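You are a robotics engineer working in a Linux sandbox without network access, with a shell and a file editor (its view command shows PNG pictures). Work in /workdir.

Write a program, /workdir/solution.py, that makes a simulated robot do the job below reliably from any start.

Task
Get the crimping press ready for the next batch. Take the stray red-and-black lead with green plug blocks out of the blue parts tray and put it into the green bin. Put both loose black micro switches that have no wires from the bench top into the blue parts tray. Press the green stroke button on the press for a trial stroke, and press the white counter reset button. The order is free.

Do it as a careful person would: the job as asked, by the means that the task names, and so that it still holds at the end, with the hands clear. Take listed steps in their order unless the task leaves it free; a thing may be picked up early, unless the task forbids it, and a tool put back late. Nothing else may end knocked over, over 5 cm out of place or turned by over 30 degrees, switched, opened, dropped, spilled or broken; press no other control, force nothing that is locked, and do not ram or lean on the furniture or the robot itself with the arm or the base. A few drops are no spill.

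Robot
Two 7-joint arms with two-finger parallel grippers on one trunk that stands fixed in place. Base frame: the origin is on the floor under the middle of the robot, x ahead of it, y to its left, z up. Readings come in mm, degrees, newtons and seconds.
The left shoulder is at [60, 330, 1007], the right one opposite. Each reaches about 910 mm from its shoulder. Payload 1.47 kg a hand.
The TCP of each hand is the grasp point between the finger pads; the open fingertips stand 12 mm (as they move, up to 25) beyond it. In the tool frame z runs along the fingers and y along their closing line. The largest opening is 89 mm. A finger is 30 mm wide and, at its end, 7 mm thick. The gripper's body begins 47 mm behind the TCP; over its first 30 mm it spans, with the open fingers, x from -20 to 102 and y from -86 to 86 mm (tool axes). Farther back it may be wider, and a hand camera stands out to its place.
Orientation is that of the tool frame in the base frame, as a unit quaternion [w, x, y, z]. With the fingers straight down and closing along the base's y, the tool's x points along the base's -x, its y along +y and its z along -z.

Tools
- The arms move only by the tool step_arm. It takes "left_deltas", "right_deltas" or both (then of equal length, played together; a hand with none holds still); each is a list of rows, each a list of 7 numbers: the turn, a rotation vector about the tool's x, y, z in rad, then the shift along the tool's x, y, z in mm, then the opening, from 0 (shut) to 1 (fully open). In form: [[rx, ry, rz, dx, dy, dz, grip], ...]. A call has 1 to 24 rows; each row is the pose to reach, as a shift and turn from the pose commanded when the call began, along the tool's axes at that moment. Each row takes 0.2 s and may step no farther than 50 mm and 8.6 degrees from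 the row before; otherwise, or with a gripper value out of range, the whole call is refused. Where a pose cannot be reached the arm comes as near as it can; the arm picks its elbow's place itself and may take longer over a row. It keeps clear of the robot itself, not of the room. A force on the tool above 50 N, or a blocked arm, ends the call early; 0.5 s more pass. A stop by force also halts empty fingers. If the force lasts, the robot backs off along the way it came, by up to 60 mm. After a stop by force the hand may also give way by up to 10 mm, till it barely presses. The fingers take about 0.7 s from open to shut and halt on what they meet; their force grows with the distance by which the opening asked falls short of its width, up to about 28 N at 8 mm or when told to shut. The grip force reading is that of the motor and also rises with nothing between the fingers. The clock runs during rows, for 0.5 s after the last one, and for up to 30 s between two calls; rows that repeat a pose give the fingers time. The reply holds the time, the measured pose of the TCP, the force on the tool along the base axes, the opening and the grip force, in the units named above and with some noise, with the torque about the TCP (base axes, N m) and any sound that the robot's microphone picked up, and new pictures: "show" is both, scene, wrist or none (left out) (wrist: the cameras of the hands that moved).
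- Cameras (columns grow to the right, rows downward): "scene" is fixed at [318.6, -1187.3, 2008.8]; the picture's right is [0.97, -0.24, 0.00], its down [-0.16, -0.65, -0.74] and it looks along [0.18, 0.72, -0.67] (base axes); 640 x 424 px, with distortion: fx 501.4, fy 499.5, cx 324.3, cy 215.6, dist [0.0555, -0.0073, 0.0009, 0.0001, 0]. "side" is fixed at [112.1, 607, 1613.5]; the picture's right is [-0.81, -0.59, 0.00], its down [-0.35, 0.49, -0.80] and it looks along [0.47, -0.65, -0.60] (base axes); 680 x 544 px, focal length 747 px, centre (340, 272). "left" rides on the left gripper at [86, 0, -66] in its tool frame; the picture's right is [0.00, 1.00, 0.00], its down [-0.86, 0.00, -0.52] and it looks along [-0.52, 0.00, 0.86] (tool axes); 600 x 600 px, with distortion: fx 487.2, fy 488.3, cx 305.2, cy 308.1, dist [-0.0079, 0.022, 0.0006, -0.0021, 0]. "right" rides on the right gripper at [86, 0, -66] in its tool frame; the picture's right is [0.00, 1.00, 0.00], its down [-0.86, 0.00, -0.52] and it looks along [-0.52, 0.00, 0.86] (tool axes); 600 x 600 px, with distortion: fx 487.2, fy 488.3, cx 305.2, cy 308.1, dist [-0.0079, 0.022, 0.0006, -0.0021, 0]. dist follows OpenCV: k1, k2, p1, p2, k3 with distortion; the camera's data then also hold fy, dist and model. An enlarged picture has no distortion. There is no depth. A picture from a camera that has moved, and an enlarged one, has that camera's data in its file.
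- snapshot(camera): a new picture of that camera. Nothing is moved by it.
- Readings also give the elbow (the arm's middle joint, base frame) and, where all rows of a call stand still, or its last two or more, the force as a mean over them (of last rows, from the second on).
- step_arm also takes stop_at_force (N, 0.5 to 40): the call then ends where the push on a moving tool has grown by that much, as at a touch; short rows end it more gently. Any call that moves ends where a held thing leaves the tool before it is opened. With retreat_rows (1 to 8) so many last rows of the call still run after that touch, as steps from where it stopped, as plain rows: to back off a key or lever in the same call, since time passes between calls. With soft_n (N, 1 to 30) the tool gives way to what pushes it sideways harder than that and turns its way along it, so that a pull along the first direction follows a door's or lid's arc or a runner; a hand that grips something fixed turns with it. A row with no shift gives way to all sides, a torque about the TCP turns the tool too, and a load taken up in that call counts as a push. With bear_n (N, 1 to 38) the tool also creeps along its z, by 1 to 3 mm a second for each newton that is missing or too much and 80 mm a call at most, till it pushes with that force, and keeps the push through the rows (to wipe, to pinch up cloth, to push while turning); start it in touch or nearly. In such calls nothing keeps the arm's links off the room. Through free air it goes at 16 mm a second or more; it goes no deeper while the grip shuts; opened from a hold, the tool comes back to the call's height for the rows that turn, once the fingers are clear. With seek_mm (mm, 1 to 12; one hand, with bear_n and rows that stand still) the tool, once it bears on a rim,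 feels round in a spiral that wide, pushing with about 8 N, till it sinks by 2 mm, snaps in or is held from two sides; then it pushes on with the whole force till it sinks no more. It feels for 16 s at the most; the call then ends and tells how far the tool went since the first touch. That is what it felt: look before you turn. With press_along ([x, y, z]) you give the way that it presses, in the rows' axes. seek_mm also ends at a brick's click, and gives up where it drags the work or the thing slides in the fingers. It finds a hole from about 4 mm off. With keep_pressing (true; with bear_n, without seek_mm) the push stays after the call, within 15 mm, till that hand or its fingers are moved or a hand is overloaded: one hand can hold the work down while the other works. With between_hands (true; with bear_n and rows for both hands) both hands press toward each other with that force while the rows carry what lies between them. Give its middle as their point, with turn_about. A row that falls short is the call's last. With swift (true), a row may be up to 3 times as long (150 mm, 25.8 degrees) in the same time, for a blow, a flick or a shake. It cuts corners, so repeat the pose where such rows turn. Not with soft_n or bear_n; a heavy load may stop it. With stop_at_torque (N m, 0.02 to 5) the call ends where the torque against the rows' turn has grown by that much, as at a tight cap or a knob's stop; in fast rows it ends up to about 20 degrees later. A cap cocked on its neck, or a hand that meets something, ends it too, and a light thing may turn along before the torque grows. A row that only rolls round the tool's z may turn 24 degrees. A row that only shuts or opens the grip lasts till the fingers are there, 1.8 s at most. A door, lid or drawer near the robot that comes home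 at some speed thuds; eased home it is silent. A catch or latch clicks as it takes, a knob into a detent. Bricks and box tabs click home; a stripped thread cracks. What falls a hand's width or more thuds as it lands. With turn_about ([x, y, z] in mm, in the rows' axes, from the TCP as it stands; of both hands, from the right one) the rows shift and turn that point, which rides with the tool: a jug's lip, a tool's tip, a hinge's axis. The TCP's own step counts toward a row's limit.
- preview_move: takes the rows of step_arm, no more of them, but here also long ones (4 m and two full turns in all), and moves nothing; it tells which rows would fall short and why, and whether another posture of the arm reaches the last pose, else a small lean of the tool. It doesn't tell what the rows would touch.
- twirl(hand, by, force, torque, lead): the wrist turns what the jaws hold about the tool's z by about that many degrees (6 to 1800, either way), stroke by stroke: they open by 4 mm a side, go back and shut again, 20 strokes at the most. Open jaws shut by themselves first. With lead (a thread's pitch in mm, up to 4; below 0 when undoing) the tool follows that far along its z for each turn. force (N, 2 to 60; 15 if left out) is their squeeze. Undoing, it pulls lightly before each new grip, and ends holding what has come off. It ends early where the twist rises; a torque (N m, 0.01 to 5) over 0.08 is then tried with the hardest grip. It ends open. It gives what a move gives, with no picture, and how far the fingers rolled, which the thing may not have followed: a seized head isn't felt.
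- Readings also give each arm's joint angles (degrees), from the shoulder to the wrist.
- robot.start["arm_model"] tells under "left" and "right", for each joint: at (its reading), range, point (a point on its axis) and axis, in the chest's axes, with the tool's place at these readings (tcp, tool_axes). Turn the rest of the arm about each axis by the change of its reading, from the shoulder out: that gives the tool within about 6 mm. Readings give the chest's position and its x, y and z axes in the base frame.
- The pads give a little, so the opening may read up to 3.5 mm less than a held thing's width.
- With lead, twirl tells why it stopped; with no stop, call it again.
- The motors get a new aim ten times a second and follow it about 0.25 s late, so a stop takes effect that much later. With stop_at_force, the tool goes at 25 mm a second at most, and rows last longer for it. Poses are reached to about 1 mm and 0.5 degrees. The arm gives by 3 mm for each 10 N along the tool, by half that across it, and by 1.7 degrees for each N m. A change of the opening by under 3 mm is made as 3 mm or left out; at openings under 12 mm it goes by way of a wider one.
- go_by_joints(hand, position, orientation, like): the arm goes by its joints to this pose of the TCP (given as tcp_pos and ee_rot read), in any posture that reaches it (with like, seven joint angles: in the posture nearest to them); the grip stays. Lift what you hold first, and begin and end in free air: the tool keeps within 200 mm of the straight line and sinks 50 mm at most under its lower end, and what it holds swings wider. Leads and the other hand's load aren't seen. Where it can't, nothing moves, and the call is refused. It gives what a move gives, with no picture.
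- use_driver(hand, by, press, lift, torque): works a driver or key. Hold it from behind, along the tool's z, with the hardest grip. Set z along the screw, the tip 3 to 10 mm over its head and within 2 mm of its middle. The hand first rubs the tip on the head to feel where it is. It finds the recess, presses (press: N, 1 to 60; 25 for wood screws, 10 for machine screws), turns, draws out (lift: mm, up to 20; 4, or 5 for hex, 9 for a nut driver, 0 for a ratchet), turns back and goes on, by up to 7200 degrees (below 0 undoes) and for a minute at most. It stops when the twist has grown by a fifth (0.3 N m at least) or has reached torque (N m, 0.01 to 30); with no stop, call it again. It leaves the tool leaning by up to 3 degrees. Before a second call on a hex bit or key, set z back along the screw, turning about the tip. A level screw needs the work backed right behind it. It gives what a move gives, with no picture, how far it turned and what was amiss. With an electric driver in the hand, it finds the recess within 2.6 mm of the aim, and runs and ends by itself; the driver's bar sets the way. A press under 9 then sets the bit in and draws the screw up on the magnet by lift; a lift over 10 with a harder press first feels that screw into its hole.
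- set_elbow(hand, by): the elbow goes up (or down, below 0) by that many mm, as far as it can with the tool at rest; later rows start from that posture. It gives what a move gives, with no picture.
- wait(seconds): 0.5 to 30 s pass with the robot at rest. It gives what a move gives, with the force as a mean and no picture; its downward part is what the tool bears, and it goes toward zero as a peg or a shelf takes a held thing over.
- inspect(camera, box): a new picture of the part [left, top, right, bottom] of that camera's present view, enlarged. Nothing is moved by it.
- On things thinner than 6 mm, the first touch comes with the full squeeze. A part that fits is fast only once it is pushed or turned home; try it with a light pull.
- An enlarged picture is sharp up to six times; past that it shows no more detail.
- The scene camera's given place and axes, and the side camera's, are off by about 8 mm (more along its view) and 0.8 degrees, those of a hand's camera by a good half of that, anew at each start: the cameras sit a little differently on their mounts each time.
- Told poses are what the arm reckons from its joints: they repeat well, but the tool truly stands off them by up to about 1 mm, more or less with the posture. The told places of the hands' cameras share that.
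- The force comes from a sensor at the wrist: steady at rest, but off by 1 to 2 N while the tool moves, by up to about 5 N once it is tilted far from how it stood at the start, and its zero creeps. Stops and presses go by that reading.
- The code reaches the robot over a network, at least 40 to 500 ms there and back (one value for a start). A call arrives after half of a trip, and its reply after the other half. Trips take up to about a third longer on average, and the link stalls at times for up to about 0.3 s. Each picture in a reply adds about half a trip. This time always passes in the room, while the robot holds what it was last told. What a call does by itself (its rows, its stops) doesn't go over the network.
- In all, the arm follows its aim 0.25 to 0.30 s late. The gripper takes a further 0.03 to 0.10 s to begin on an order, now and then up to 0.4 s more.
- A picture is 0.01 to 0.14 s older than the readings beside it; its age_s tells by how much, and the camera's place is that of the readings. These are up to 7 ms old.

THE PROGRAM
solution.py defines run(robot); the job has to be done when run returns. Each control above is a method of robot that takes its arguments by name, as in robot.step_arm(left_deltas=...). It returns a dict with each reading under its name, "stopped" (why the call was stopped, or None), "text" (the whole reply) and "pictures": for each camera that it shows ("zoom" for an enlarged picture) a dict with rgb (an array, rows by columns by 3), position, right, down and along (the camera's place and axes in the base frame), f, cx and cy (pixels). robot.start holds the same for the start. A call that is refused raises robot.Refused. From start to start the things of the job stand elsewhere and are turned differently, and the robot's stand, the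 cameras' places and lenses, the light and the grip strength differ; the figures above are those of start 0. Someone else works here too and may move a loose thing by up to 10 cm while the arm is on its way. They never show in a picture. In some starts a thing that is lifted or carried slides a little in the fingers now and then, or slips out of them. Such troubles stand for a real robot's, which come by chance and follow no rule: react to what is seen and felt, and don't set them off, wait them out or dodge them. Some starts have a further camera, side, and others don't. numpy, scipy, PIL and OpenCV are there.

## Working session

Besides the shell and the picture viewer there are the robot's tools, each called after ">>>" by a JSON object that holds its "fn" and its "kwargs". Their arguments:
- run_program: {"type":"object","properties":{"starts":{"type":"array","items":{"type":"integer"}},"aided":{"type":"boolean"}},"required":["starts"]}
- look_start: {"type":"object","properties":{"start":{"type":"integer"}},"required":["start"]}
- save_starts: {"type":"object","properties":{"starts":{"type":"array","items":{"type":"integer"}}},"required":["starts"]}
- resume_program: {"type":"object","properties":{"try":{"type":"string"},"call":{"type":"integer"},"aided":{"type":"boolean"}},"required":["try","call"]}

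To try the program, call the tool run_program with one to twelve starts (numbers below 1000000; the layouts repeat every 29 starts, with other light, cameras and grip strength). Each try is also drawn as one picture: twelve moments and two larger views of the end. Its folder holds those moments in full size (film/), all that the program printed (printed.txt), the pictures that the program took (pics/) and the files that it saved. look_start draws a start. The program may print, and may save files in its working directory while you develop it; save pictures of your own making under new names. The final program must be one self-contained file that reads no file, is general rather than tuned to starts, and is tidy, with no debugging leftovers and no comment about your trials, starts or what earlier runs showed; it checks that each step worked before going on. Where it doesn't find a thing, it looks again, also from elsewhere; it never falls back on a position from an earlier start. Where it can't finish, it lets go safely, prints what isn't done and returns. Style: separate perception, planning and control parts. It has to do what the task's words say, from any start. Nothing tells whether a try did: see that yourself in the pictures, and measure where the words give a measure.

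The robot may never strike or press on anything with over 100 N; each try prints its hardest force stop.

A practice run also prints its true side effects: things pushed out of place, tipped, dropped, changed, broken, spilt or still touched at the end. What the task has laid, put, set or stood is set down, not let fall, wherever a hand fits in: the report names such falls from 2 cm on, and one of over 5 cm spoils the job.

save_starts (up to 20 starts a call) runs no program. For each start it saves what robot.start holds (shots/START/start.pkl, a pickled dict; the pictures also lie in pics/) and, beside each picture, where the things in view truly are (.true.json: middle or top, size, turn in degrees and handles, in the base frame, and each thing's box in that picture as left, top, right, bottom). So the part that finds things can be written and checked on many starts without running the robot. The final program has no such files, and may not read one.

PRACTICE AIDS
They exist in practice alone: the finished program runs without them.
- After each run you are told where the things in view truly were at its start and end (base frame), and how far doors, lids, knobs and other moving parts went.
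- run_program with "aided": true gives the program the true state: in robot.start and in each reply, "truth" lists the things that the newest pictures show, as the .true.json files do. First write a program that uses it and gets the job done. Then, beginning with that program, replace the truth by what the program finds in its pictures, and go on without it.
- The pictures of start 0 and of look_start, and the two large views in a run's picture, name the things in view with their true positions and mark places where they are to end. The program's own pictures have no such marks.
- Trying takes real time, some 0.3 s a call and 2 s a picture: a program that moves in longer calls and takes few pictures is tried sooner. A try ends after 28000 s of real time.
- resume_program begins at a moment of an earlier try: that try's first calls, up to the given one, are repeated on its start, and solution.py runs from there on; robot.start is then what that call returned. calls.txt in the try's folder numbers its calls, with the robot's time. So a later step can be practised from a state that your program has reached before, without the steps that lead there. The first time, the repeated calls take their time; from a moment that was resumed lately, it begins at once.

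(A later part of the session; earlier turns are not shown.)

```bash
cd /workdir && cat src/40_press.py src/45_containers.py src/55_lead.py
```

```text
# ======================================================================================
# Perception: colours and the press's panel
# ======================================================================================

def purity(rgb, channel, blur=0.7):
    """By what share a colour channel exceeds both others."""
    smooth = cv2.GaussianBlur(rgb.astype(np.float32), (0, 0), blur)
    own = smooth[..., channel]
    return (own - np.delete(smooth, channel, axis=-1).max(-1)) / (own + 8)


def is_red(rgb):
    return purity(rgb, 0) > 0.36


def is_green(rgb):
    return purity(rgb, 1) > 0.31


def is_blue(rgb):
    return purity(rgb, 2) > 0.25


def is_plug(rgb):
    """The plug blocks are a yellower green than the bin."""
    red, green, blue = np.moveaxis(cv2.GaussianBlur(rgb.astype(np.float32), (0, 0), 0.7), -1, 0)
    return (green - red > 0.27 * green) & (red - blue > 0.15 * green) & (green > 60)


def averaged(image, region):
    """The mean of an image over a region around each of its cells."""
    kernel = region.astype(np.float32) / region.sum()
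    return cv2.filter2D(image.astype(np.float32), -1, kernel, borderType=cv2.BORDER_CONSTANT)


def blobs(mask, least_area):
    """The connected parts of a mask as (centre, area, own mask), the largest first."""
    _, labels, stats, centres = cv2.connectedComponentsWithStats(mask.astype(np.uint8))
    areas = stats[:, cv2.CC_STAT_AREA]
    return [(centres[k], areas[k], labels == k) for k in np.argsort(-areas) if k and areas[k] >= least_area]


def hand_mask(view, pose, opening, margin=9):
    """Where the hand's own fingers hide the picture."""
    mask = np.max([filled_hull(view.rgb.shape[:2], view.project(corners(box) @ pose.axes.T + pose.position))
                   for box in finger_boxes(opening)], axis=0)
    return cv2.dilate(mask, np.ones((2 * margin + 1, 2 * margin + 1), np.uint8)) > 0


def controls_in(view):
    """Rough places of the green stroke button and the white reset button, or None.

    The stroke button is the round green thing that has the red power knob level with it,
    the right distance to its left. The reset button is the bright disc between the two."""
    grey = cv2.cvtColor(view.rgb, cv2.COLOR_RGB2GRAY).astype(np.float32)
    reds = blobs(is_red(view.rgb), 100)
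    for centre, area, mask in blobs(purity(view.rgb, 1) > 0.17, 120):
        radius = cv2.minEnclosingCircle(cv2.findNonZero(mask.astype(np.uint8)))[1]
        if area < 0.65 * np.pi * radius ** 2:
            continue
        ray = view.rays(centre)
        stroke = view.origin + ray * view.focal[0] * STROKE_DIAMETER / (2 * radius) / (ray @ view.axes[:, 2])
        for red_centre, red_area, _ in reds:
            red_ray = view.rays(red_centre)
            line = view.origin + red_ray * (stroke[0] - view.origin[0]) / red_ray[0] - stroke
            if abs(line[1] - KNOB_DISTANCE) > 28 or abs(line[2]) > 10 or not 0.7 < red_area / area < 3.0:
                continue
            scale = line[1] / KNOB_DISTANCE
            across, up = np.meshgrid(np.arange(-22, 22.1, 0.5), np.arange(-16, 16.1, 0.5))
            patch = stroke + line / 2 + scale * np.stack([0 * up, across, up], -1)
            radii = np.hypot(*np.mgrid[-10:10.1:0.5, -10:10.1:0.5])
            disc = (radii < RESET_DIAMETER / 2).astype(np.float32)
            match = cv2.matchTemplate(view.sample(grey, patch), disc, cv2.TM_CCOEFF_NORMED)
            _, best, _, (column, row) = cv2.minMaxLoc(match)
            if best > 0.55:
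                return stroke, patch[row + 20, column + 20]
    return None


@dataclass
class Panel:
    press: Placement
    stroke: np.ndarray
    reset: np.ndarray


def locate_panel(views):
    """The panel, from the views that show both buttons, or None."""
    seen = [(view, *found) for view in views if (found := controls_in(view)) is not None]
    if len(seen) < 2:
        return None
    cameras, strokes, resets = zip(*seen)
    (stroke, miss_stroke), (reset, miss_reset) = triangulate(cameras, strokes), triangulate(cameras, resets)
    if max(miss_stroke, miss_reset) > 5 or abs(np.linalg.norm(reset - stroke) - KNOB_DISTANCE / 2) > 6:
        return None
    yaw = yaw_of(reset - stroke) - yaw_of([-RESET_PROUD, KNOB_DISTANCE / 2])
    return Panel(Placement(stroke, yaw), stroke, reset + RESET_PROUD * heading(yaw))


def counter_digits(view, panel):
    """The counter's glowing digits as an image of fixed size, or None where none are seen."""
    (y0, y1), (z0, z1) = COUNTER_WINDOW
    y, z = np.meshgrid(np.arange(y1 + 8, y0 - 8, -0.25), np.arange(z1 + 8, z0 - 8, -0.25))
    patch = view.sample(view.rgb, panel.press.to_base(np.stack([0 * y + 4, y, z], -1))).astype(np.float32)
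    glow = np.maximum(patch[..., 0] - patch[..., 2], 0)
    lit = glow > max(50.0, 0.5 * glow.max())
    if lit.sum() < 400:
        return None
    left, top, width, height = cv2.boundingRect(lit.astype(np.uint8))
    digits = cv2.resize(glow[top:top + height, left:left + width] / glow.max(), (96, 32))
    return cv2.GaussianBlur(digits, (0, 0), 1.0)


def likeness(image, part):
    """How well `part`, less its border, matches `image` somewhere."""
    return cv2.matchTemplate(image, part[2:-2, 3:-3], cv2.TM_CCOEFF_NORMED).max()


def counter_changed(before, after):
    return before is not None and after is not None and likeness(before[:, -26:], after[:, -26:]) < 0.75


def counter_is_zero(digits):
    """All four digits look alike, and are hollow."""
    if digits is None:
        return False
    hollow = digits[12:20, 9:13].mean() < 0.5 * digits[12:20, :22].max()
    return hollow and all(likeness(digits[:, k:k + 28], digits[:, :24]) > 0.8 for k in (22, 46, 68))


# ======================================================================================
# Perception: bench, tray and bin
# ======================================================================================

def bench_level(points, expected):
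    """The bench's height: the lowest dense layer among triangulated details."""
    heights = points[np.abs(points[:, 2] - expected) < 25, 2]
    if len(heights) < 25:
        return None
    layer = heights[np.abs(heights - np.median(heights)) < 9]
    return float(np.percentile(layer, 17))


def fit_container(view, model, mask, level):
    """The placement at which a container's outline fits a blob of its colour, as
    (placement, share of the outline that was seen and fits), or None.

    Blob and model are compared by how far they extend in each direction of the picture.
    Directions in which the picture's border or the fingers cut the blob are left out."""
    cut = cv2.dilate(np.pad(view.hidden[2:-2, 2:-2], 2, constant_values=True).astype(np.uint8), np.ones((5, 5)))
    hull = cv2.convexHull(cv2.findNonZero(mask.astype(np.uint8)))[:, 0]
    angles = np.linspace(0, 2 * np.pi, 72, endpoint=False)
    directions = np.array([np.cos(angles), np.sin(angles)])
    outermost = hull[np.argmax(hull @ directions, axis=0)]
    extent = np.max(hull @ directions, axis=0) + 0.5
    whole = cut[outermost[:, 1], outermost[:, 0]] == 0
    if whole.sum() < 18:
        return None
    outline = model.outline

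    def misfit(guess):
        pixels = view.project(Placement(at_height(guess, level), guess[2] / 100).to_base(outline))
        beyond = np.max(pixels @ directions, axis=0) - extent
        return np.where(whole, beyond, np.minimum(beyond, 0))

    middle = view.on_level(hull.mean(0), level + model.height / 2)
    fits = [optimize.least_squares(misfit, [middle[0], middle[1], 100 * yaw], loss="soft_l1", max_nfev=40)
            for yaw in rad([0, 45, 90, 135])]
    best = min(fits, key=lambda fit: fit.cost)
    best = optimize.least_squares(misfit, best.x, loss="cauchy", f_scale=1.5)
    fitting = whole & (np.abs(best.fun) < 4)
    if fitting.sum() < 0.75 * whole.sum() or best.fun.min() < -25:
        return None
    return Placement(at_height(best.x, level), best.x[2] / 100), fitting.mean()


def colour_mask(view, model):
    mask = is_blue(view.rgb) if model is TRAY else is_green(view.rgb) & ~is_plug(view.rgb)
    return cv2.morphologyEx((mask & ~view.hidden).astype(np.uint8), cv2.MORPH_OPEN, np.ones((3, 3), np.uint8))


def find_container(views, model, level):
    """The tray's or the bin's placement, from the views that agree with the fullest one, or None."""
    fits = []
    for view in views:
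        joined = cv2.morphologyEx(colour_mask(view, model), cv2.MORPH_CLOSE, np.ones((7, 7), np.uint8))
        fits += [fit for _, _, blob in blobs(joined, 4000)[:3]
                 if (fit := fit_container(view, model, blob, level)) is not None and fit[1] > 0.38]
    if not fits:
        return None
    best, _ = max(fits, key=lambda fit: fit[1])
    offsets = np.array([[*(other.origin - best.origin), 50 * wrap(2 * (other.yaw - best.yaw))] for other, _ in fits])
    weights = [share ** 2 for _, share in fits] * (np.linalg.norm(offsets, axis=1) < 12)
    offset = np.average(offsets, axis=0, weights=weights)
    return Placement(best.origin + offset[:3], best.yaw + offset[3] / 100)


def silhouette(view, model, placement, margin):
    """Where a container that is wider by `margin` would hide the picture."""
    outline = model.outline + margin * np.sign(model.outline) * [1, 1, 0]
    return filled_hull(view.rgb.shape[:2], view.project(placement.to_base(outline))) > 0


def is_still_there(view, model, placement):
    """Whether a container's colour ends where it should, as far as a close view shows its rim."""
    mask = colour_mask(view, model)
    deep, inner, outer, far = (silhouette(view, model, placement, margin)
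                               for margin in (-model.play - 6, -model.play, model.play, model.play + 8))
    rim, beside = mask[inner & ~deep & ~view.hidden], mask[far & ~outer & ~view.hidden]
    return rim.sum() >= 0.55 * rim.size - 200 and beside.sum() <= 0.1 * beside.size + 200


@dataclass
class Cell:
    """What is known of the bench: the press, the bench's height and the containers."""
    press: Placement
    level: float
    places: dict = field(default_factory=dict)

    @property
    def bench(self):
        return Placement(at_height(self.press.origin, self.level), self.press.yaw)

    @property
    def obstacles(self):
        return [(self.press, PRESS_BOXES)] + [(placement, model.walls) for model, placement in self.places.items()]

    def holder(self, point):
        """The container that a point lies over, or None."""
        return next((model for model, placement in self.places.items() if model.holds(placement, point)), None)

    def floor_under(self, point):
        holder = self.holder(point)
        return self.level + (holder.floor if holder else 0.0)

    def resting_place(self, view, pixel, height):
        """Where a thing is that is seen at a pixel and rests `height` over the bench or a container's floor."""
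        for model in self.places:
            point = view.on_level(pixel, self.level + model.floor + height)
            if self.holder(point) is model:
                return point
        return view.on_level(pixel, self.level + height)

    def bench_view(self, view):
        """The view with the containers counted among what hides the bench."""
        masked = copy(view)
        masked.hidden = np.any([view.hidden] + [silhouette(view, *container, 3.0)
                                                for container in self.places.items()], axis=0)
        return masked

    def is_near_work(self, points, margin=150.0):
        local = self.bench.to_local(points)[..., :2]
        return np.all((local > WORK_AREA[0] - [0, margin]) & (local < WORK_AREA[1] + margin), axis=-1)


# ======================================================================================
# Perception: the lead
# ======================================================================================

@dataclass
class Lead:
    """A lead, placed by the ferrite in its middle, whose axis is the model's x."""
    ferrite: Placement
    likeness: float
    outline: np.ndarray          # points of its red wire and plugs


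def ferrite_scores(edges, red, pitch, yaw):
    """How much each cell of a plan looks like the middle of a ferrite that lies along `yaw`:
    edges along the axis between two end faces, and red wire at both ends."""
    along, across, _ = np.moveaxis(Plan(np.zeros(3), 24, pitch).points @ turned_about_z(yaw), -1, 0)
    past_end, across = np.abs(along) - FERRITE_LENGTH / 2, np.abs(across)
    lengthwise = -(edges @ np.float32([np.cos(2 * yaw), np.sin(2 * yaw)]))
    ends = [averaged(red, (side * along > 0) & (np.abs(past_end - 3) < 3) & (across < 6)) for side in (1, -1)]
    return np.minimum(np.minimum(*ends) / 0.22, 1) * (
        averaged(lengthwise, (past_end < -2) & (across < FERRITE_RADIUS + 1.5))
        - 0.4 * averaged(lengthwise, (np.abs(past_end) < 1.5) & (across < FERRITE_RADIUS))
        - 0.6 * averaged(red, (past_end < -2) & (across < 4)))


def lead_outline(view, ferrite):
    """Points of the red wire and the green plugs that hang together with a ferrite."""
    plan = Plan(ferrite, 120, 1.0)
    rgb = view.laid_out(plan)
    coloured = (is_red(rgb) | is_plug(rgb)) & (view.sees(plan.points) > 0)
    _, labels = cv2.connectedComponents(cv2.dilate(coloured.astype(np.uint8), plan.disc(34)))
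    return np.vstack([ferrite, plan.points[coloured & (labels == labels[plan.middle, plan.middle])][::5]])


def leads_near(view, centre, reach):
    """The leads whose ferrites lie around `centre` and at its height, the plainest first."""
    plan = Plan(centre, reach + 24, 0.8)
    rgb, seen = view.laid_out(plan), view.sees(plan.points)
    edges, red = edge_field(rgb, 0.6) * seen[..., None], is_red(rgb) * seen
    best = np.max([ferrite_scores(edges, red, plan.pitch, yaw) for yaw in rad(np.arange(0, 180, 6))], axis=0)
    peaks = (best > 0.42) & (best >= cv2.dilate(best, plan.disc(40)))
    grain = averaged(edges, plan.disc(15))
    leads = [Lead(Placement(point, yaw_of(-direction) / 2), score, lead_outline(view, point))
             for point, direction, score in zip(plan.points[peaks], grain[peaks], best[peaks])]
    return sorted(leads, key=lambda lead: -lead.likeness)


def lead_again(view, lead):
    """The lead as the view from over it places it, or None if it is gone or turned."""
    return next((again for again in leads_near(view, lead.ferrite.origin, 12)
                 if abs(np.sin(again.ferrite.yaw - lead.ferrite.yaw)) < 0.25), None)


def leads_in(view, cell, height=None):
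    """All leads in a picture, taken to rest on what is under them or to be at a height over the bench."""
    leads = []
    for pixel, _, _ in blobs(cv2.dilate((is_red(view.rgb) & ~view.hidden).astype(np.uint8), np.ones((15, 15))), 700):
        centre = cell.resting_place(view, pixel, FERRITE_RADIUS) if height is None else view.on_level(pixel, cell.level + height)
        if cell.is_near_work(centre):
            leads += leads_near(view, centre, 70)
    return leads


def bench_leads(views, cell):
    """The places of the ferrites that lie outside the containers."""
    places = [lead.ferrite.origin for view in views for lead in leads_in(view, cell)]
    return [place for place in places if cell.holder(place) is None]


def stray_ferrite(views, cell, others, heights):
    """The place of the ferrite that is none of the `others`, or None. It is looked for at each
    of the heights, and counts as resting unless the views together place it higher, as on a rim."""
    seen = [(view, lead, height) for view, height in product(views, heights) for lead in leads_in(view, cell, height)
            if all(off_ray(view, lead.ferrite.origin, other) > 20 for other in others)]
    seen.sort(key=lambda sighting: -sighting[1].likeness)
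    agreed = []
    for (view_a, a, _), (view_b, b, _) in combinations(seen, 2):
        if unit(a.ferrite.origin - view_a.origin) @ unit(b.ferrite.origin - view_b.origin) < np.cos(rad(15)):
            point, _ = triangulate([view_a, view_b], [a.ferrite.origin, b.ferrite.origin])
            agreed.append((len({view for view, lead, _ in seen if off_ray(view, lead.ferrite.origin, point) < 3}), point))
    support, point = max(agreed, key=lambda option: option[0], default=(0, None))
    if support >= 2 and point[2] < cell.level + BIN.height + 30:
        resting = cell.floor_under(point) + FERRITE_RADIUS
        return point if point[2] > resting + 12 else at_height(point, resting)
    return next((lead.ferrite.origin for _, lead, height in seen if height is None), None)


def lies_in_bin(view, placement):
    """Whether a view from over the bin shows a lead that nowhere reaches over a wall.
    One end wall is only half as high as the others."""
    (x, y), shape = BIN.rim, view.rgb.shape[:2]
    within = np.all([filled_hull(shape, view.project(placement.to_base(rounded_outline(x, half_y, 0.0, z))))
                     for half_y, z in ((y, BIN.height), (2 * y, BIN.height / 2))], axis=0)
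    red = is_red(view.rgb) & ~view.hidden
    coloured = red | is_plug(view.rgb) & ~view.hidden
    joined = cv2.dilate(coloured.astype(np.uint8), np.ones((13, 13)))
    parts = [part for _, _, part in blobs(joined, 0) if np.sum(part & red & within) > 20]
    inside = [part for part in parts if np.sum(part & coloured & ~within) < 8]
    return len(inside) == len(parts) and sum(np.sum(part & red) for part in inside) > 60
```

```bash
cd /workdir && cat src/50_switches.py src/70_planning.py src/75_grasps.py
```

```text
# ======================================================================================
# Perception: micro switches
# ======================================================================================

FINE_PITCH = 0.4


def edge_field(rgb, pitch):
    """The edges of an image as two channels: the cosine and sine of twice their direction,
    scaled by how sharp they are. Grey against green counts as much as dark against bright."""
    logs = np.log(rgb.astype(np.float32) + 15)
    tint = logs[..., 1] - (logs[..., 0] + logs[..., 2]) / 2
    doubled, energy = 0, 0.16 ** 2
    for channel, gain, blur in ((logs.mean(-1), 1.0, 0.6), (tint, 2.2, 1.0)):
        smooth = cv2.GaussianBlur(channel, (0, 0), blur)
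        dx, dy = (cv2.Sobel(smooth, cv2.CV_32F, *order, scale=gain / (8 * pitch)) for order in ((1, 0), (0, 1)))
        doubled, energy = doubled + np.dstack([dx * dx - dy * dy, 2 * dx * dy]), energy + dx * dx + dy * dy
    return doubled / energy[..., None]


def correlation(edges, model):
    """How well a model's edges fit at each place. The model is first balanced over the
    directions, so that a bundle of parallel wires scores nothing."""
    strength = np.linalg.norm(model, axis=-1, keepdims=True)
    balanced = model - strength * model.sum((0, 1)) / strength.sum()
    return cv2.matchTemplate(edges, balanced, cv2.TM_CCORR) / np.sum(balanced * model)


@lru_cache(maxsize=None)
def switch_faces():
    """The model's faces as (corners, normal, brightness, holes, middle of their part)."""
    faces = []
    angles = np.linspace(0, 2 * np.pi, 12, endpoint=False)
    ring = HOLE_RADIUS * np.column_stack([np.cos(angles), np.sin(angles), 0 * angles])
    for (middle, size, yaw, brightness), axis, side in product(SWITCH_PARTS, range(3), (1, -1)):
        square = np.roll([(side, 1, 1), (side, 1, -1), (side, -1, -1), (side, -1, 1)], axis, axis=1)
        outline = Placement(np.array(middle), yaw).to_base(square * np.array(size) / 2)
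        holes = [ring + [*hole, outline[0, 2]] for hole in SWITCH_HOLES if size is SWITCH_BODY and axis == 2]
        faces.append((outline, side * turned_about_z(yaw)[:, axis], brightness, holes, middle))
    return faces


def drawn_switch(axes, sight):
    """The edges of a switch with the given axes, as laid out on a level plan through its middle
    from the direction `sight`."""
    fine, half = 3, int(SWITCH_RADIUS / FINE_PITCH)
    image = np.full((fine * (2 * half + 1),) * 2 + (3,), (85, 110, 85), np.uint8)
    flatten = axes.T @ np.array([[1.0, 0.0], [0.0, 1.0], -sight[:2] / sight[2]]) * fine / FINE_PITCH
    toward = sight @ axes

    def fill(outline, brightness):
        cells = np.round(16 * (outline @ flatten + (len(image) - 1) / 2)).astype(np.int32)
        cv2.fillConvexPoly(image, cells, (brightness,) * 3, shift=4)

    def nearness(face):
        x, y, _ = face[4]
        return np.sign(x) * toward[0], y * toward[1]

    facing = [face for face in switch_faces() if face[1] @ toward > 0]
    for outline, normal, brightness, holes, _ in sorted(facing, key=nearness):
        fill(outline, brightness * (0.4 + 0.6 * abs(normal @ axes[2])))
        for hole in holes:
            fill(hole, 10)
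    return edge_field(cv2.resize(image, None, fx=1 / fine, fy=1 / fine, interpolation=cv2.INTER_AREA), FINE_PITCH)


@dataclass
class Switch:
    centre: np.ndarray
    axes: np.ndarray
    likeness: float
    wiring: float = 1.0

    @property
    def is_loose(self):
        return self.likeness > 0.44 and self.wiring < 0.45

    @property
    def points(self):
        return np.vstack([face[0] for face in switch_faces()]) @ self.axes.T + self.centre


def resting_height(axes):
    return np.abs(axes[2]) @ SWITCH_BODY / 2


def match_switches(view, spot, reach, poses):
    """For each of the model's poses, its best match within `reach` of a spot on the bench."""
    fields = {}
    for axes in poses:
        height = round(resting_height(axes), 1)
        if height not in fields:
            plan = Plan(spot + height * UP, reach + SWITCH_RADIUS, FINE_PITCH)
            fields[height] = plan, edge_field(view.laid_out(plan), FINE_PITCH) * view.sees(plan.points)[..., None]
        plan, edges = fields[height]
        model = drawn_switch(axes, unit(view.origin - plan.centre))
        scores = correlation(edges, model)
        _, best, _, cell = cv2.minMaxLoc(scores)
        yield Switch(plan.to_base(np.add(cell, len(model) // 2)), axes, best)


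def wiring(view, switch):
    """How plainly a wire runs on from the sleeve that shows the least of one: 0 to 1."""
    along, across = np.meshgrid(np.arange(-2.0, 9.0, FINE_PITCH), np.arange(-4.0, 4.1, FINE_PITCH))
    outward = -switch.axes[:, 0]
    sideways = unit(np.cross(outward, view.origin - switch.centre))
    traces = []
    for tip in SLEEVE_TIPS @ switch.axes.T + switch.centre:
        points = tip + along[..., None] * outward + across[..., None] * sideways
        lengthwise = -edge_field(view.smoothly_sampled(points, FINE_PITCH), FINE_PITCH)[..., 0]
        lengthwise[view.sees(points) == 0] = 1.0
        fan = (np.abs(across) < 1.5 + 0.3 * along) * np.maximum(lengthwise, 0)
        traces.append(fan.max(0)[(along[0] > 1.5) & (along[0] < 5.5)].mean())
    return float(min(traces))


def refined(view, switch, level, reach):
    """The best match that is shifted and turned only a little from the given one."""
    turns = [turned_about_z(yaw) @ switch.axes for yaw in rad(np.arange(-8, 9, 2))]
    return max(match_switches(view, at_height(switch.centre, level), reach, turns), key=lambda match: match.likeness)


def switches_near(view, spot, reach, rests=SWITCH_RESTS):
    """The switches that a close view shows around a spot on the bench, the plainest first."""
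    poses = [turned_about_z(yaw) @ rest for rest in rests for yaw in rad(np.arange(0, 360, 6))]
    found = []
    for rough in sorted(match_switches(view, spot, reach, poses), key=lambda match: -match.likeness):
        if rough.likeness > 0.33 and all(np.linalg.norm((rough.centre - other.centre)[:2]) > 11 for other in found):
            switch = refined(view, rough, spot[2], reach=2.0)
            found.append(replace(switch, wiring=wiring(view, switch)))
    return found


def switch_again(view, switch, level):
    """The switch as the view from over it places it, or None if it is gone.
    It is taken to be where it was if the view does not show enough of that place."""
    if view.sees(switch.points[None]).mean() < 0.7:
        return switch
    again = refined(view, switch, level, reach=6.0)
    return again if again.likeness > 0.3 else None


def busy_spots(views, cell):
    """Spots on the bench where every view shows edges of many directions, as on a switch.
    Those that lie alone and have no colour come first."""
    plan = Plan(cell.bench.to_base([*np.mean(WORK_AREA, axis=0), 3.0]), 400, 1.0)
    disc = plan.disc(21)
    busy, colour, count = np.full(plan.points.shape[:2], np.inf, np.float32), 0, 0
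    for view in views:
        rgb, seen = view.laid_out(plan), cell.bench_view(view).sees(plan.points)
        edges = edge_field(rgb, 0.6) * seen[..., None]
        mixed = averaged(np.linalg.norm(edges, axis=-1), disc) - np.linalg.norm(averaged(edges, disc), axis=-1)
        whole = averaged(seen, disc) > 0.9
        busy, count = np.where(whole, np.minimum(busy, mixed), busy), count + whole
        colour = np.maximum(colour, averaged((is_red(rgb) | is_plug(rgb)) * seen, disc))
    busy = cv2.GaussianBlur(np.nan_to_num(busy, posinf=0.0), (0, 0), 2.0)
    peaks = (busy > 0.08) & (busy >= cv2.dilate(busy, plan.disc(21))) & cell.is_near_work(plan.points, 0.0)
    doubt = (averaged(busy, plan.disc(71)) + 0.03) / (busy + 1e-3) + 10 * colour + 0.15 * (count < 2)
    return list(plan.points[peaks][np.argsort(doubt[peaks])] - 3 * UP)


class Clutter:
    """What lies on the bench around a switch: wires count a little, other switches a lot."""

    def __init__(self, view, switch, level):
        self.plan = plan = Plan(at_height(switch.centre, level + 3), 55, FINE_PITCH)
        shape = plan.points.shape[:2]
        own = filled_hull(shape, plan.to_cells(view.on_level(view.project(switch.points), plan.centre[2])))
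        edges = np.linalg.norm(edge_field(view.laid_out(plan), FINE_PITCH), axis=-1)
        self.wires = edges * view.sees(plan.points) * (cv2.dilate(own, plan.disc(3)) == 0)
        solid = np.zeros(shape, np.uint8)
        for other in switches_near(view, at_height(switch.centre, level), 38, SWITCH_RESTS[:2]):
            if np.linalg.norm((other.centre - switch.centre)[:2]) > 12 and other.likeness > 0.38:
                for part in np.split(other.points, len(SWITCH_PARTS)):
                    solid |= filled_hull(shape, plan.to_cells(part))
        self.solid = np.clip(1 - ndimage.distance_transform_edt(1 - solid) * FINE_PITCH / 4, 0, 1) * solid.max()

    def cost(self, points):
        columns, rows = np.clip(np.round(self.plan.to_cells(points)), 0, 2 * self.plan.middle).astype(int).T
        return 10 * self.wires[rows, columns].mean() + 9 * self.solid[rows, columns].max()


# ======================================================================================
# Planning
# ======================================================================================

@lru_cache(maxsize=None)
def hand_points(opening):
    """Points all over the hand's surface, in the tool frame."""
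    points = []
    for box in finger_boxes(opening) + HAND_BODY:
        axes = [np.linspace(a, b, int(abs(b - a) / 10) + 2) for a, b in np.transpose(box)]
        grid = np.stack(np.meshgrid(*axes), -1).reshape(-1, 3)
        points.append(grid[np.any(np.isclose(grid, box[0]) | np.isclose(grid, box[1]), axis=1)])
    return np.vstack(points)


def distance_to(obstacles, points):
    """From each point to the nearest obstacle; obstacles are (placement, boxes) pairs."""
    nearest = np.full(len(points), np.inf)
    for placement, boxes in obstacles:
        local = placement.to_local(points)
        for box in boxes:
            outside = np.abs(local - box.mean(0)) - np.abs(box[1] - box[0]) / 2
            signed = np.linalg.norm(np.maximum(outside, 0), axis=1) + np.minimum(outside.max(1), 0)
            nearest = np.minimum(nearest, signed)
    return nearest


@dataclass
class Reach:
    """What one arm can get to. Its wrist rolls to either side of `rest_roll`, which is
    counted from the line between the shoulder and the tool."""
    shoulder: np.ndarray
    rest_roll: float

    def bearing(self, position):
        return yaw_of(position - self.shoulder)

    def roll(self, pose):
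        return wrap(pose.yaw - self.bearing(pose.position) - self.rest_roll)

    def wrist(self, pose):
        along = pose.axes[:, 2]
        behind = pose.position - WRIST_BEHIND_TOOL * along
        home = self.shoulder - behind
        return behind + WRIST_OFFSET * unit(home - (home @ along) * along)

    def stretches_to(self, pose, slack=0.0):
        return np.linalg.norm(self.wrist(pose) - self.shoulder) < WRIST_REACH + slack

    def allows(self, pose):
        return abs(self.roll(pose)) < ROLL_LIMIT and self.stretches_to(pose)

    def between(self, start, goal, stride, turn=rad(7.0)):
        """Evenly spaced poses up to `goal`, which roll the way that the wrist can."""
        swing = self.roll(goal) - self.roll(start) + self.bearing(goal.position) - self.bearing(start.position)
        shift, tilt = goal.position - start.position, goal.lean - start.lean
        count = max(1, int(np.ceil(max(np.linalg.norm(shift) / stride, (abs(swing) + np.linalg.norm(tilt)) / turn))))
        return [Pose(start.position + share * shift, start.yaw + share * swing, start.lean + share * tilt)
                for share in np.arange(1, count + 1) / count]


NO_LOAD = np.zeros((0, 3))


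class Planner:
    """Finds routes and viewpoints for one arm among obstacles."""

    def __init__(self, reach, obstacles):
        self.reach, self.obstacles = reach, obstacles

    def clearance(self, pose, opening, load=NO_LOAD):
        """Of the hand, the wrist and a load given as points in the tool frame."""
        points = np.vstack([hand_points(int(np.ceil(opening))), load]) @ pose.axes.T + pose.position
        wrist = self.reach.wrist(pose)
        forearm = np.array([wrist, wrist + 100 * unit(self.reach.shoulder + 200 * UP - wrist)])
        return min(distance_to(self.obstacles, points).min(), distance_to(self.obstacles, forearm).min() - 65)

    def is_free(self, poses, opening, margin, load=NO_LOAD):
        path = [pose for start, goal in zip(poses, poses[1:]) for pose in self.reach.between(start, goal, 20, rad(10))]
        return (all(self.reach.stretches_to(pose, slack=3.0) for pose in path)
                and all(self.clearance(pose, opening, load) >= margin for pose in path))

    def within_reach(self, pose):
        """The pose drawn toward the shoulder, as little as the arm needs."""
        inward = -heading(self.reach.bearing(pose.position))
        while not self.reach.stretches_to(pose) and np.linalg.norm((pose.position - self.reach.shoulder)[:2]) > 300:
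            pose = pose.shifted(10 * inward)
        return pose

    def route(self, start, goal, opening, load=NO_LOAD):
        """Poses that lead from `start` to `goal`: straight, else raised, else drawn in as well."""
        room = min(self.clearance(pose, opening, load) for pose in (start, goal)) - 2
        top = max(start.position[2], goal.position[2])
        for margin in sorted({min(room, 25.0), min(room, 12.0)}, reverse=True):
            if self.is_free([start, goal], opening, margin, load):
                return [goal]
            for draw_in, rise in product((0, 40, 100, 180), (0, 15, 40, 80, 140)):
                via = [self.within_reach(replace(pose, position=at_height(pose.position, top + rise)
                                                 - draw_in * heading(self.reach.bearing(pose.position))))
                       for pose in (start, goal)]
                if self.is_free([start, *via, goal], opening, margin, load):
                    return [*via, goal]
        return None

    def has_sight(self, pose, target):
        """Whether nothing stands between the hand's camera and the things around a target."""
        line = target + np.linspace(0.06, 0.6, 14)[:, None] * (pose.position + pose.axes @ CAMERA_ON_TOOL - target)
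        return distance_to(self.obstacles, line).min() > 18

    def viewpoint(self, target, yaw, tilt, distance):
        """A free pose whose camera looks at `target` from about the given side, tilt and distance."""
        outward, options = heading(self.reach.bearing(target)), []
        for turn, nod, stretch, scale in product(rad([0, 20, -20, 40, -40, 70, -70, 110, -110, 160]), rad([0, -12]),
                                                 rad([0, 8, 16, 24]), (1.0, 0.88, 0.76)):
            lean = (CAMERA_SQUINT - tilt - nod) * heading(yaw + turn) + stretch * outward
            pose = viewing(target, yaw + turn, lean, distance * scale)
            if self.reach.allows(pose):
                blocked = not self.has_sight(pose, target)
                options.append((abs(turn) + 2 * abs(nod) + 2 * stretch + 2 * (1 - scale) + 3 * blocked, pose))
        return cheapest(options, lambda pose: self.clearance(pose, FULL_OPENING) > 35)


def cheapest(options, is_possible):
    """The possible one of (cost, choice) pairs that costs least, or None."""
    return next((choice for _, choice in sorted(options, key=lambda option: option[0]) if is_possible(choice)), None)


def viewing(target, yaw, lean, distance):
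    """The pose whose camera has `target` in the middle of its picture."""
    pose = Pose(target, yaw, lean)
    sight = np.array([-np.sin(CAMERA_SQUINT), 0.0, np.cos(CAMERA_SQUINT)])
    return pose.shifted(-pose.axes @ (distance * sight + CAMERA_ON_TOOL))


HOVER = 60.0                         # how far back the hand takes its last look before a grasp
OVER_BIN = BIN.height + 55.0         # how far over their floors the hand enters the containers
OVER_TRAY = TRAY.height - TRAY.floor + 28.0


@dataclass
class Grasp:
    """The pose at which the fingertips touch down, their opening, and the thing's width."""
    pose: Pose
    opening: float
    width: float


def touching_down(pose, opening, z):
    """The pose moved along the fingers until their lowest corner is at height `z`."""
    axes = pose.axes
    reach = np.abs(axes[2, :2]) @ [FINGER_HALF_WIDTH, opening / 2 + FINGER_THICKNESS]
    lowest = pose.position[2] + tip_length(opening) * axes[2, 2] - reach
    return pose.backed((lowest - z) / axes[2, 2])


def bite(grasp, point):
    """How far the fingertips reach past a point."""
    return tip_length(grasp.opening) - (point - grasp.pose.position) @ grasp.pose.axes[:, 2]


def can_approach(planner, grasp, margin):
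    poses = [grasp.pose.backed(distance) for distance in (0.0, HOVER / 2, HOVER)]
    return (all(planner.reach.allows(pose) for pose in poses)
            and all(planner.clearance(pose, grasp.opening) > margin for pose in poses))


def leaning(yaw, pitch, roll):
    return pitch * heading(yaw) + roll * heading(yaw + np.pi / 2)


def plan_lead_grasp(planner, lead):
    """Across the ferrite, as upright as reach and walls allow."""
    centre, options = lead.ferrite.origin, []
    for flip, pitch, roll, rise in product((0.0, np.pi), rad(np.arange(-24, 25, 4)), rad(np.arange(-26, 27, 2)), (0, 4)):
        yaw = lead.ferrite.yaw + flip
        pose = Pose(centre, yaw, leaning(yaw, pitch, roll))
        pose = pose.shifted(np.clip(20 * pitch, -4, 4) * pose.axes[:, 0])
        grasp = Grasp(touching_down(pose, 27.0, centre[2] - FERRITE_RADIUS + rise), 27.0, 2 * FERRITE_RADIUS + 2)
        options.append((0.3 * abs(planner.reach.roll(pose)) - bite(grasp, centre), grasp))
    grasps = (cheapest(options, lambda grasp: can_approach(planner, grasp, margin)) for margin in (10.0, 1.0))
    return next(filter(None, grasps), None)


def plan_switch_grasp(planner, switch, clutter, level, failed):
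    """On two faces of the body if there is room for that. Grasps like the `failed` ones cost more."""
    lever_yaw, points, options = yaw_of(switch.axes[:, 0]), switch.points, []
    crowding = 1.0 if abs(switch.axes[2, 2]) > 0.5 else 0.2      # one that stands on end rises above the clutter
    for turn, gap, slide in product(rad(np.arange(0, 360, 15)), (6.0, 3.5), (0.0, 5.0, -5.0, 10.0, -10.0)):
        yaw = lever_yaw + turn
        along, across = heading(yaw), heading(yaw + np.pi / 2)
        spread = (points - switch.centre) @ across
        opening = np.ptp(spread) + 2 * gap
        middle = switch.centre + (spread.max() + spread.min()) / 2 * across + slide * along
        x, y = np.meshgrid(np.linspace(-1, 1, 17) * FINGER_HALF_WIDTH, np.arange(-gap + 1, FINGER_THICKNESS + 0.1, 1.5))
        y = y + opening / 2
        swept = middle + np.outer([x, x], along) + np.outer([y, -y], across)
        cost = (4 * abs(np.sin(turn)) + 4 * abs(np.sin(2 * turn)) + 0.4 * (6 - gap) + 0.015 * slide ** 2
                + crowding * clutter.cost(swept) + 0.3 * abs(planner.reach.roll(Pose(middle, yaw)))
                + 1.5 * (not planner.has_sight(Pose(middle + (HOVER + 20) * UP, yaw), switch.centre))
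                + 4 * sum(abs(np.sin(yaw - other.pose.yaw)) < 0.2 for other in failed))
        for pitch, roll in product(rad([0, 8, -8, 16, -16, 24, -24]), rad([0, 5, -5])):
            grasp = Grasp(touching_down(Pose(middle, yaw, leaning(yaw, pitch, roll)), opening, level), opening, np.ptp(spread))
            depth = bite(grasp, switch.centre)
            if depth > -0.7:
                options.append((cost - 0.8 * min(depth, 3.3) + 3 * abs(pitch) + 3 * abs(roll), grasp))
    grasps = (cheapest(options, lambda grasp: can_approach(planner, grasp, margin)) for margin in (8.0, 3.0))
    return next(filter(None, grasps), None)


def as_load(lead, pose):
    """A lead's points in the tool frame, both as it lies and with its ends drooping."""
    droop = np.sum((lead.outline - lead.ferrite.origin) ** 2, axis=1) / 300
    return (np.vstack([lead.outline, lead.outline - np.outer(droop, UP)]) - pose.position) @ pose.axes


def plan_into_bin(planner, cell, opening, load):
    """The pose on the bin's floor that leaves the hand and the lead the most room."""
    placement, options = cell.places[BIN], []
    for flip, turn, pitch, x, y in product((0.0, np.pi), rad(np.arange(-18, 19, 6)), rad([0, 6, -6, 12, -12]),
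                                           (0, 8, -8, 16, -16), (0, 2, -2)):
        yaw = placement.yaw + flip + turn
        pose = Pose(placement.to_base([x, y, BIN.floor]), yaw, leaning(yaw, pitch, 0.0))
        pose = touching_down(pose, opening, cell.level + BIN.floor)
        if planner.reach.allows(pose) and planner.reach.allows(pose.shifted(OVER_BIN * UP)):
            room = np.array(BIN.inside) - np.abs(placement.to_local(load @ pose.axes.T + pose.position)[:, :2])
            hand = planner.clearance(pose, opening)
            options.append((-2 * min(hand, 12.0) - min(room.min(), 12.0) + 8 * abs(pitch)
                            + 0.3 * abs(planner.reach.roll(pose)), (pose, hand)))
    found = cheapest(options, lambda option: option[1] > 2.0)
    return found and found[0]


def plan_into_tray(planner, cell, start, opening, taken):
    """The nearest pose on the heap that is well inside the tray, well off the press and off the `taken` points."""
    placement, options = cell.places[TRAY], []
    for x, y, turn, lean in product(np.linspace(-110, 110, 7), np.linspace(-60, 60, 4),
                                    rad([0, 45, -45, 90, -90]), rad([0, 8, 16, 24])):
        spot = placement.to_base([x, y, TRAY.floor])
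        if all(np.linalg.norm((spot - point)[:2]) > 50 for point in taken):
            pose = Pose(spot, start.yaw + turn, lean * heading(planner.reach.bearing(spot)))
            options.append((np.linalg.norm(spot - start.position) + 60 * abs(turn) + 500 * lean,
                            touching_down(pose, opening, spot[2])))
    return cheapest(options, lambda pose: planner.reach.allows(pose.shifted(OVER_TRAY * UP))
                    and planner.clearance(pose, opening) > 15
                    and planner.clearance(pose.shifted(2 * OVER_TRAY * UP), opening) > 45)
```

```bash
cd /workdir && cat src/80_control.py src/85_pressjob.py src/99_run.py; cat dev/harness.py
```

```text
# ======================================================================================
# Control
# ======================================================================================

class Arm:
    """One arm: straight and guarded moves, its gripper and its camera."""

    def __init__(self, robot, side, rest_roll):
        self.robot, self.side = robot, side
        start = robot.start
        shoulder = np.array(start["arm_model"][side]["point"][0]) @ np.array(start["chest axes"])
        self.reach = Reach(shoulder + start["chest position"], rest_roll)
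        self.mount = np.zeros(6)
        self.opening = FULL_OPENING
        self._read(start)

    def _read(self, reply):
        axes = Rotation.from_quat(np.roll(reply[f"{self.side}_ee_rot"], -1)).as_matrix()
        self.pose = Pose.from_axes(reply[f"{self.side}_tcp_pos"], axes)
        self.joints = reply[f"{self.side}_joint angles"]
        self.width = reply[f"{self.side}_gripper_width"]
        self.force = np.array(reply[f"{self.side}_contact_force"])
        self.stopped = reply["stopped"]
        self.heard = str(reply.get("heard", ""))

    def _play(self, poses, openings=None, **options):
        axes = self.pose.axes
        rows = [[*Rotation.from_matrix(axes.T @ pose.axes).as_rotvec(),
                 *((pose.position - self.pose.position) @ axes), opening / FULL_OPENING]
                for pose, opening in zip(poses, openings or [self.opening] * len(poses))]
        self._read(self.robot.step_arm(**{f"{self.side}_deltas": np.array(rows).tolist()}, **options))

    def miss(self, pose):
        turn = Rotation.from_matrix(self.pose.axes.T @ pose.axes).magnitude()
        return max(np.linalg.norm(pose.position - self.pose.position), 100 * turn)

    def move(self, goal, stride=45.0, tolerance=6.0):
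        """Go straight to a pose. False if the move was stopped or fell short."""
        for _ in range(3):
            while len(poses := self.reach.between(self.pose, goal, stride)) > 22:
                self._play(poses[:22])
                if self.stopped or self.miss(poses[21]) > 25:
                    return False
            self._play(poses)
            if self.stopped or self.miss(goal) <= tolerance:
                break
        return not self.stopped and self.miss(goal) < 6.0

    def feel(self, goal, force, stride=2.0):
        """Go slowly toward a pose. True if something was met on the way, or a load was lost."""
        poses = self.reach.between(self.pose, goal, stride)
        for first in range(0, len(poses), 24):
            self._play(poses[first:first + 24], stop_at_force=force)
            if self.stopped:
                return True
        return False

    def touch(self, goal, rise, stride=1.2):
        """Feel toward a pose, then ease off until the tool is `rise` clear of what it met."""
        way, unloaded = unit(goal.position - self.pose.position), self.force
        if self.feel(goal, 2.5, stride):
            self.nudge(-way * (rise + GIVE * max((unloaded - self.force) @ way, 0.0)))

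    @property
    def is_empty(self):
        return self.width < 3.0

    def nudge(self, shift):
        """Shift the aim by a little, whatever holds the tool back, and let the force settle."""
        self._play([self.pose.shifted(shift)] * 3)

    def set_opening(self, opening):
        self.opening = float(np.clip(opening, 0.0, FULL_OPENING))
        self._play([self.pose] * 3)

    def grip(self, width):
        """Shut the fingers on a thing of about that width, by small steps until they are on it."""
        openings = [*np.arange(self.opening - 3.2, max(width - 4.0, 0.0), -3.2), 0.0, 0.0, 0.0]
        self.opening = 0.0
        self._play([self.pose] * len(openings), openings)

    def untwist(self):
        """Swing the elbow back up, with the tool where it is, if its travels have wound it aside."""
        if abs(self.joints[2]) > 10:
            with suppress(self.robot.Refused):
                self._read(self.robot.set_elbow(hand=self.side, by=300))

    def look(self):
        picture = self.robot.snapshot(camera=self.side)["pictures"][self.side]
        view = View(picture, self.mount)
        view.hidden = hand_mask(view, self.pose, self.width)
        return view

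    def zoom(self, view, point, half_width):
        """An enlarged picture around a point. `view` must have been taken from the present pose."""
        half = view.focal[0] * half_width / ((point - view.origin) @ view.axes[:, 2])
        half = int(np.clip(half, 50, view.size.min() / 2))
        centre = np.clip(np.round(view.project(point)), half, view.size - half).astype(int)
        box = [*(centre - half).tolist(), *(centre + half).tolist()]
        close = View(self.robot.inspect(camera=self.side, box=box)["pictures"]["zoom"], self.mount)
        close.hidden = hand_mask(close, self.pose, self.width, margin=20)
        return close


class Unfinished(Exception):
    """A step could not be done."""


class PressJob:
    """Finds the panel with the left hand and presses its two buttons."""

    STANDOFF = 45.0

    def __init__(self, robot):
        self.arm = Arm(robot, "left", rest_roll=np.pi)
        self.panel = None

    @staticmethod
    def _facing(position, pitch, turn=0.0, roll=0.0):
        """Fingers ahead, `pitch` below level, with the camera under them."""
        return Pose(np.asarray(position, float), np.pi + turn + roll, (np.pi / 2 - pitch) * heading(turn))

    def _go(self, pose, **options):
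        if not self.arm.move(pose, **options):
            raise Unfinished("the left arm could not get to its pose")

    def _search(self):
        """Look ahead from one place after another; yields rough places of the stroke button."""
        shoulder = self.arm.reach.shoulder
        for y, z in ((-60, 175), (-170, 175), (70, 175), (-60, 100), (-60, 250)):
            self.arm.move(self._facing(shoulder + [280, y, z], rad(31)))
            found = controls_in(self.arm.look())
            if found is not None:
                yield found[0]

    def find_panel(self):
        for rough in self._search():
            pictures = [self.arm.look().picture]
            x = self.arm.pose.position[0]
            for y, z, turn, roll in ((-45, 50, 12, -20), (95, 50, -15, -25), (25, 110, 0, 10)):
                self.arm.move(self._facing([x + 25, rough[1] + y, rough[2] + z], rad(31 + (z - 50) / 4), rad(turn), rad(roll)))
                pictures.append(self.arm.look().picture)
            self.arm.mount, _ = calibrate(pictures, heading(0.0))
            self.panel = locate_panel([View(picture, self.arm.mount) for picture in pictures])
            if self.panel is not None:
                return
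        raise Unfinished("the press's panel was not found")

    def _before(self, button, distance):
        """The pose with the shut fingertips at a distance in front of a button's face."""
        pose = self._facing(button, 0.0, self.panel.press.yaw)
        return pose.backed(BUTTON_HEIGHT + tip_length(0.0) + distance)

    def _read_counter(self):
        self._go(self._before(self.panel.stroke + 5 * UP, 80.0))
        return counter_digits(self.arm.look(), self.panel)

    def _push(self, button):
        """Touch a button and push it home by small steps. True if it clicked."""
        arm = self.arm
        self._go(self._before(button, self.STANDOFF))
        self._go(self._before(button, 12.0), stride=15.0, tolerance=1.5)
        inward, unloaded = arm.pose.axes[:, 2], arm.force
        arm.feel(self._before(button, -10.0), force=1.5, stride=1.0)
        clicked, limit = False, 42.0
        for _ in range(24):
            push = (unloaded - arm.force) @ inward
            if "click" in arm.heard and not clicked:
                clicked, limit = True, min(limit, push + 5.0)
            if push > limit:
                break
            arm.nudge(inward)
        self._go(self._before(button, self.STANDOFF), stride=15.0)
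        return clicked

    def trial_stroke(self):
        self.arm.set_opening(0.0)
        before = self._read_counter()
        for _ in range(3):
            clicked = self._push(self.panel.stroke)
            if counter_changed(before, self._read_counter()) or clicked:
                return
        raise Unfinished("the trial stroke did not happen")

    def reset_counter(self):
        for _ in range(3):
            clicked = self._push(self.panel.reset)
            if counter_is_zero(self._read_counter()) or clicked:
                return
        raise Unfinished("the counter was not reset")

    def park(self):
        shoulder, position = self.arm.reach.shoulder, self.arm.pose.position
        self.arm.move(self._facing([shoulder[0] + 290, position[1], shoulder[2] + 175], rad(35)))
        self.arm.move(self._facing(shoulder + [230, 110, 200], rad(55)))


def run(robot):
    undone = []

    def do(step, name):
        try:
            step()
        except (Unfinished, robot.Refused) as reason:
            undone.append(name)
            print(f"Not done: {name} ({reason})")

    press = PressJob(robot)
    do(press.find_panel, "finding the press, and with it the whole job")
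    if press.panel is not None:
        do(press.trial_stroke, "the trial stroke")
        do(press.reset_counter, "the counter reset")
    do(press.park, "parking the left hand")
    if press.panel is not None:
        bench = BenchJob(robot, press.panel.press)
        do(bench.move_lead, "the lead into the bin")
        do(bench.move_switch, "the first switch into the tray")
        do(bench.move_switch, "the second switch into the tray")
        do(bench.park, "parking the right hand")
    if not undone:
        print("The press is ready.")


# ---- development harness (not part of the solution) ----
import pickle as _pk, time as _time
np.set_printoptions(precision=1, suppress=True, linewidth=170)
_N, _print = [0], print
def log(*a):
    with open("log.txt", "a") as f: _print(*a, file=f)
def print(*a):
    _print(*a); log("##", *a)
def dump(tag, obj):
    _N[0] += 1
    _pk.dump(obj, open(f"d{_N[0]:03d}_{tag}.pkl", "wb"))
def plain(v):
    return dict(picture=v.picture, hidden=np.packbits(v.hidden), mount=getattr(v, "mount", None))
_play0, _look0, _zoom0, _read0 = Arm._play, Arm.look, Arm.zoom, Arm._read
def _read(self, reply):
    _read0(self, reply); self.reply = reply
def _play(self, poses, *a, **o):
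    _play0(self, poses, *a, **o)
    log(f"  {self.side[0]} t{self.reply['time']:.0f} n{len(poses)}", self.pose.position, f"y{np.degrees(self.pose.yaw):.0f} l{np.degrees(np.linalg.norm(self.pose.lean)):.0f} m{self.miss(poses[-1]):.1f}",
          np.round(self.reply[self.side + '_joint angles']).astype(int), "F", self.force, f"w{self.width}", "e", np.round(self.reply[self.side + '_elbow']).astype(int), self.heard, "STOP" if self.stopped and "as much as was asked" in self.stopped else self.stopped or "")
def _look(self):
    v = _look0(self); v.mount = self.mount; dump("look_" + self.side, plain(v)); log("  look", _N[0]); return v
def _zoom(self, view, point, hw):
    v = _zoom0(self, view, point, hw); v.mount = self.mount; dump("zoom", dict(plain(v), point=point)); log("  zoom", _N[0], point); return v
Arm._play, Arm.look, Arm.zoom, Arm._read = _play, _look, _zoom, _read
def _show(r):
    if isinstance(r, (list, tuple)): return "[" + "; ".join(_show(x) for x in r[:6]) + f"]{len(r)}"
    if isinstance(r, Placement): return f"{r.origin} {np.degrees(r.yaw):.1f}"
    if isinstance(r, Panel): return _show(r.press)
    if isinstance(r, Lead): return f"{_show(r.ferrite)} s{r.likeness:.2f} n{len(r.outline)}"
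    if isinstance(r, Switch): return f"{r.centre} y{np.degrees(yaw_of(r.axes[:,0])):.0f} up{r.axes[2].round()} s{r.likeness:.2f} w{r.wiring:.2f}"
    if isinstance(r, Grasp): return f"{_show(r.pose)} o{r.opening:.1f} w{r.width:.1f}"
    if isinstance(r, Pose): return f"{r.position} y{np.degrees(r.yaw):.0f} lean{np.degrees(r.lean[:2])}"
    if isinstance(r, np.ndarray) and r.size > 8: return str(r.shape)
    return str(r)
def _trace(name):
    f = globals()[name]
    def g(*a, **k):
        t = _time.process_time(); r = f(*a, **k); log(f"> {name} {_time.process_time()-t:.1f}s", _show(r)); return r
    globals()[name] = g
for _n in ("locate_panel counter_changed counter_is_zero calibrate bench_level find_container is_still_there stray_ferrite busy_spots switches_near switch_again lead_again lies_in_bin "
           "plan_lead_grasp plan_switch_grasp plan_into_bin plan_into_tray").split():
    _trace(_n)
_survey0 = BenchJob._survey
def _survey(self, *a):
    try: _survey0(self, *a)
    finally: dump("cal", dict(mount=self.arm.mount, level=self.cell.level, press=(self.cell.press.origin, self.cell.press.yaw),
                              places={("tray" if m is TRAY else "bin"): (p.origin, p.yaw) for m, p in self.cell.places.items()}))
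BenchJob._survey = _survey
_lfl0 = BenchJob._look_for_lead
def _lfl(self, *a):
    r = _lfl0(self, *a); log("> look_for_lead", _show(r)); return r
BenchJob._look_for_lead = _lfl
_untw0 = Arm.untwist
def _untw(self):
    j = self.joints; _untw0(self); log("> untwist", np.round(j), np.round(self.joints), self.pose.position, self.stopped or "")
Arm.untwist = _untw
```

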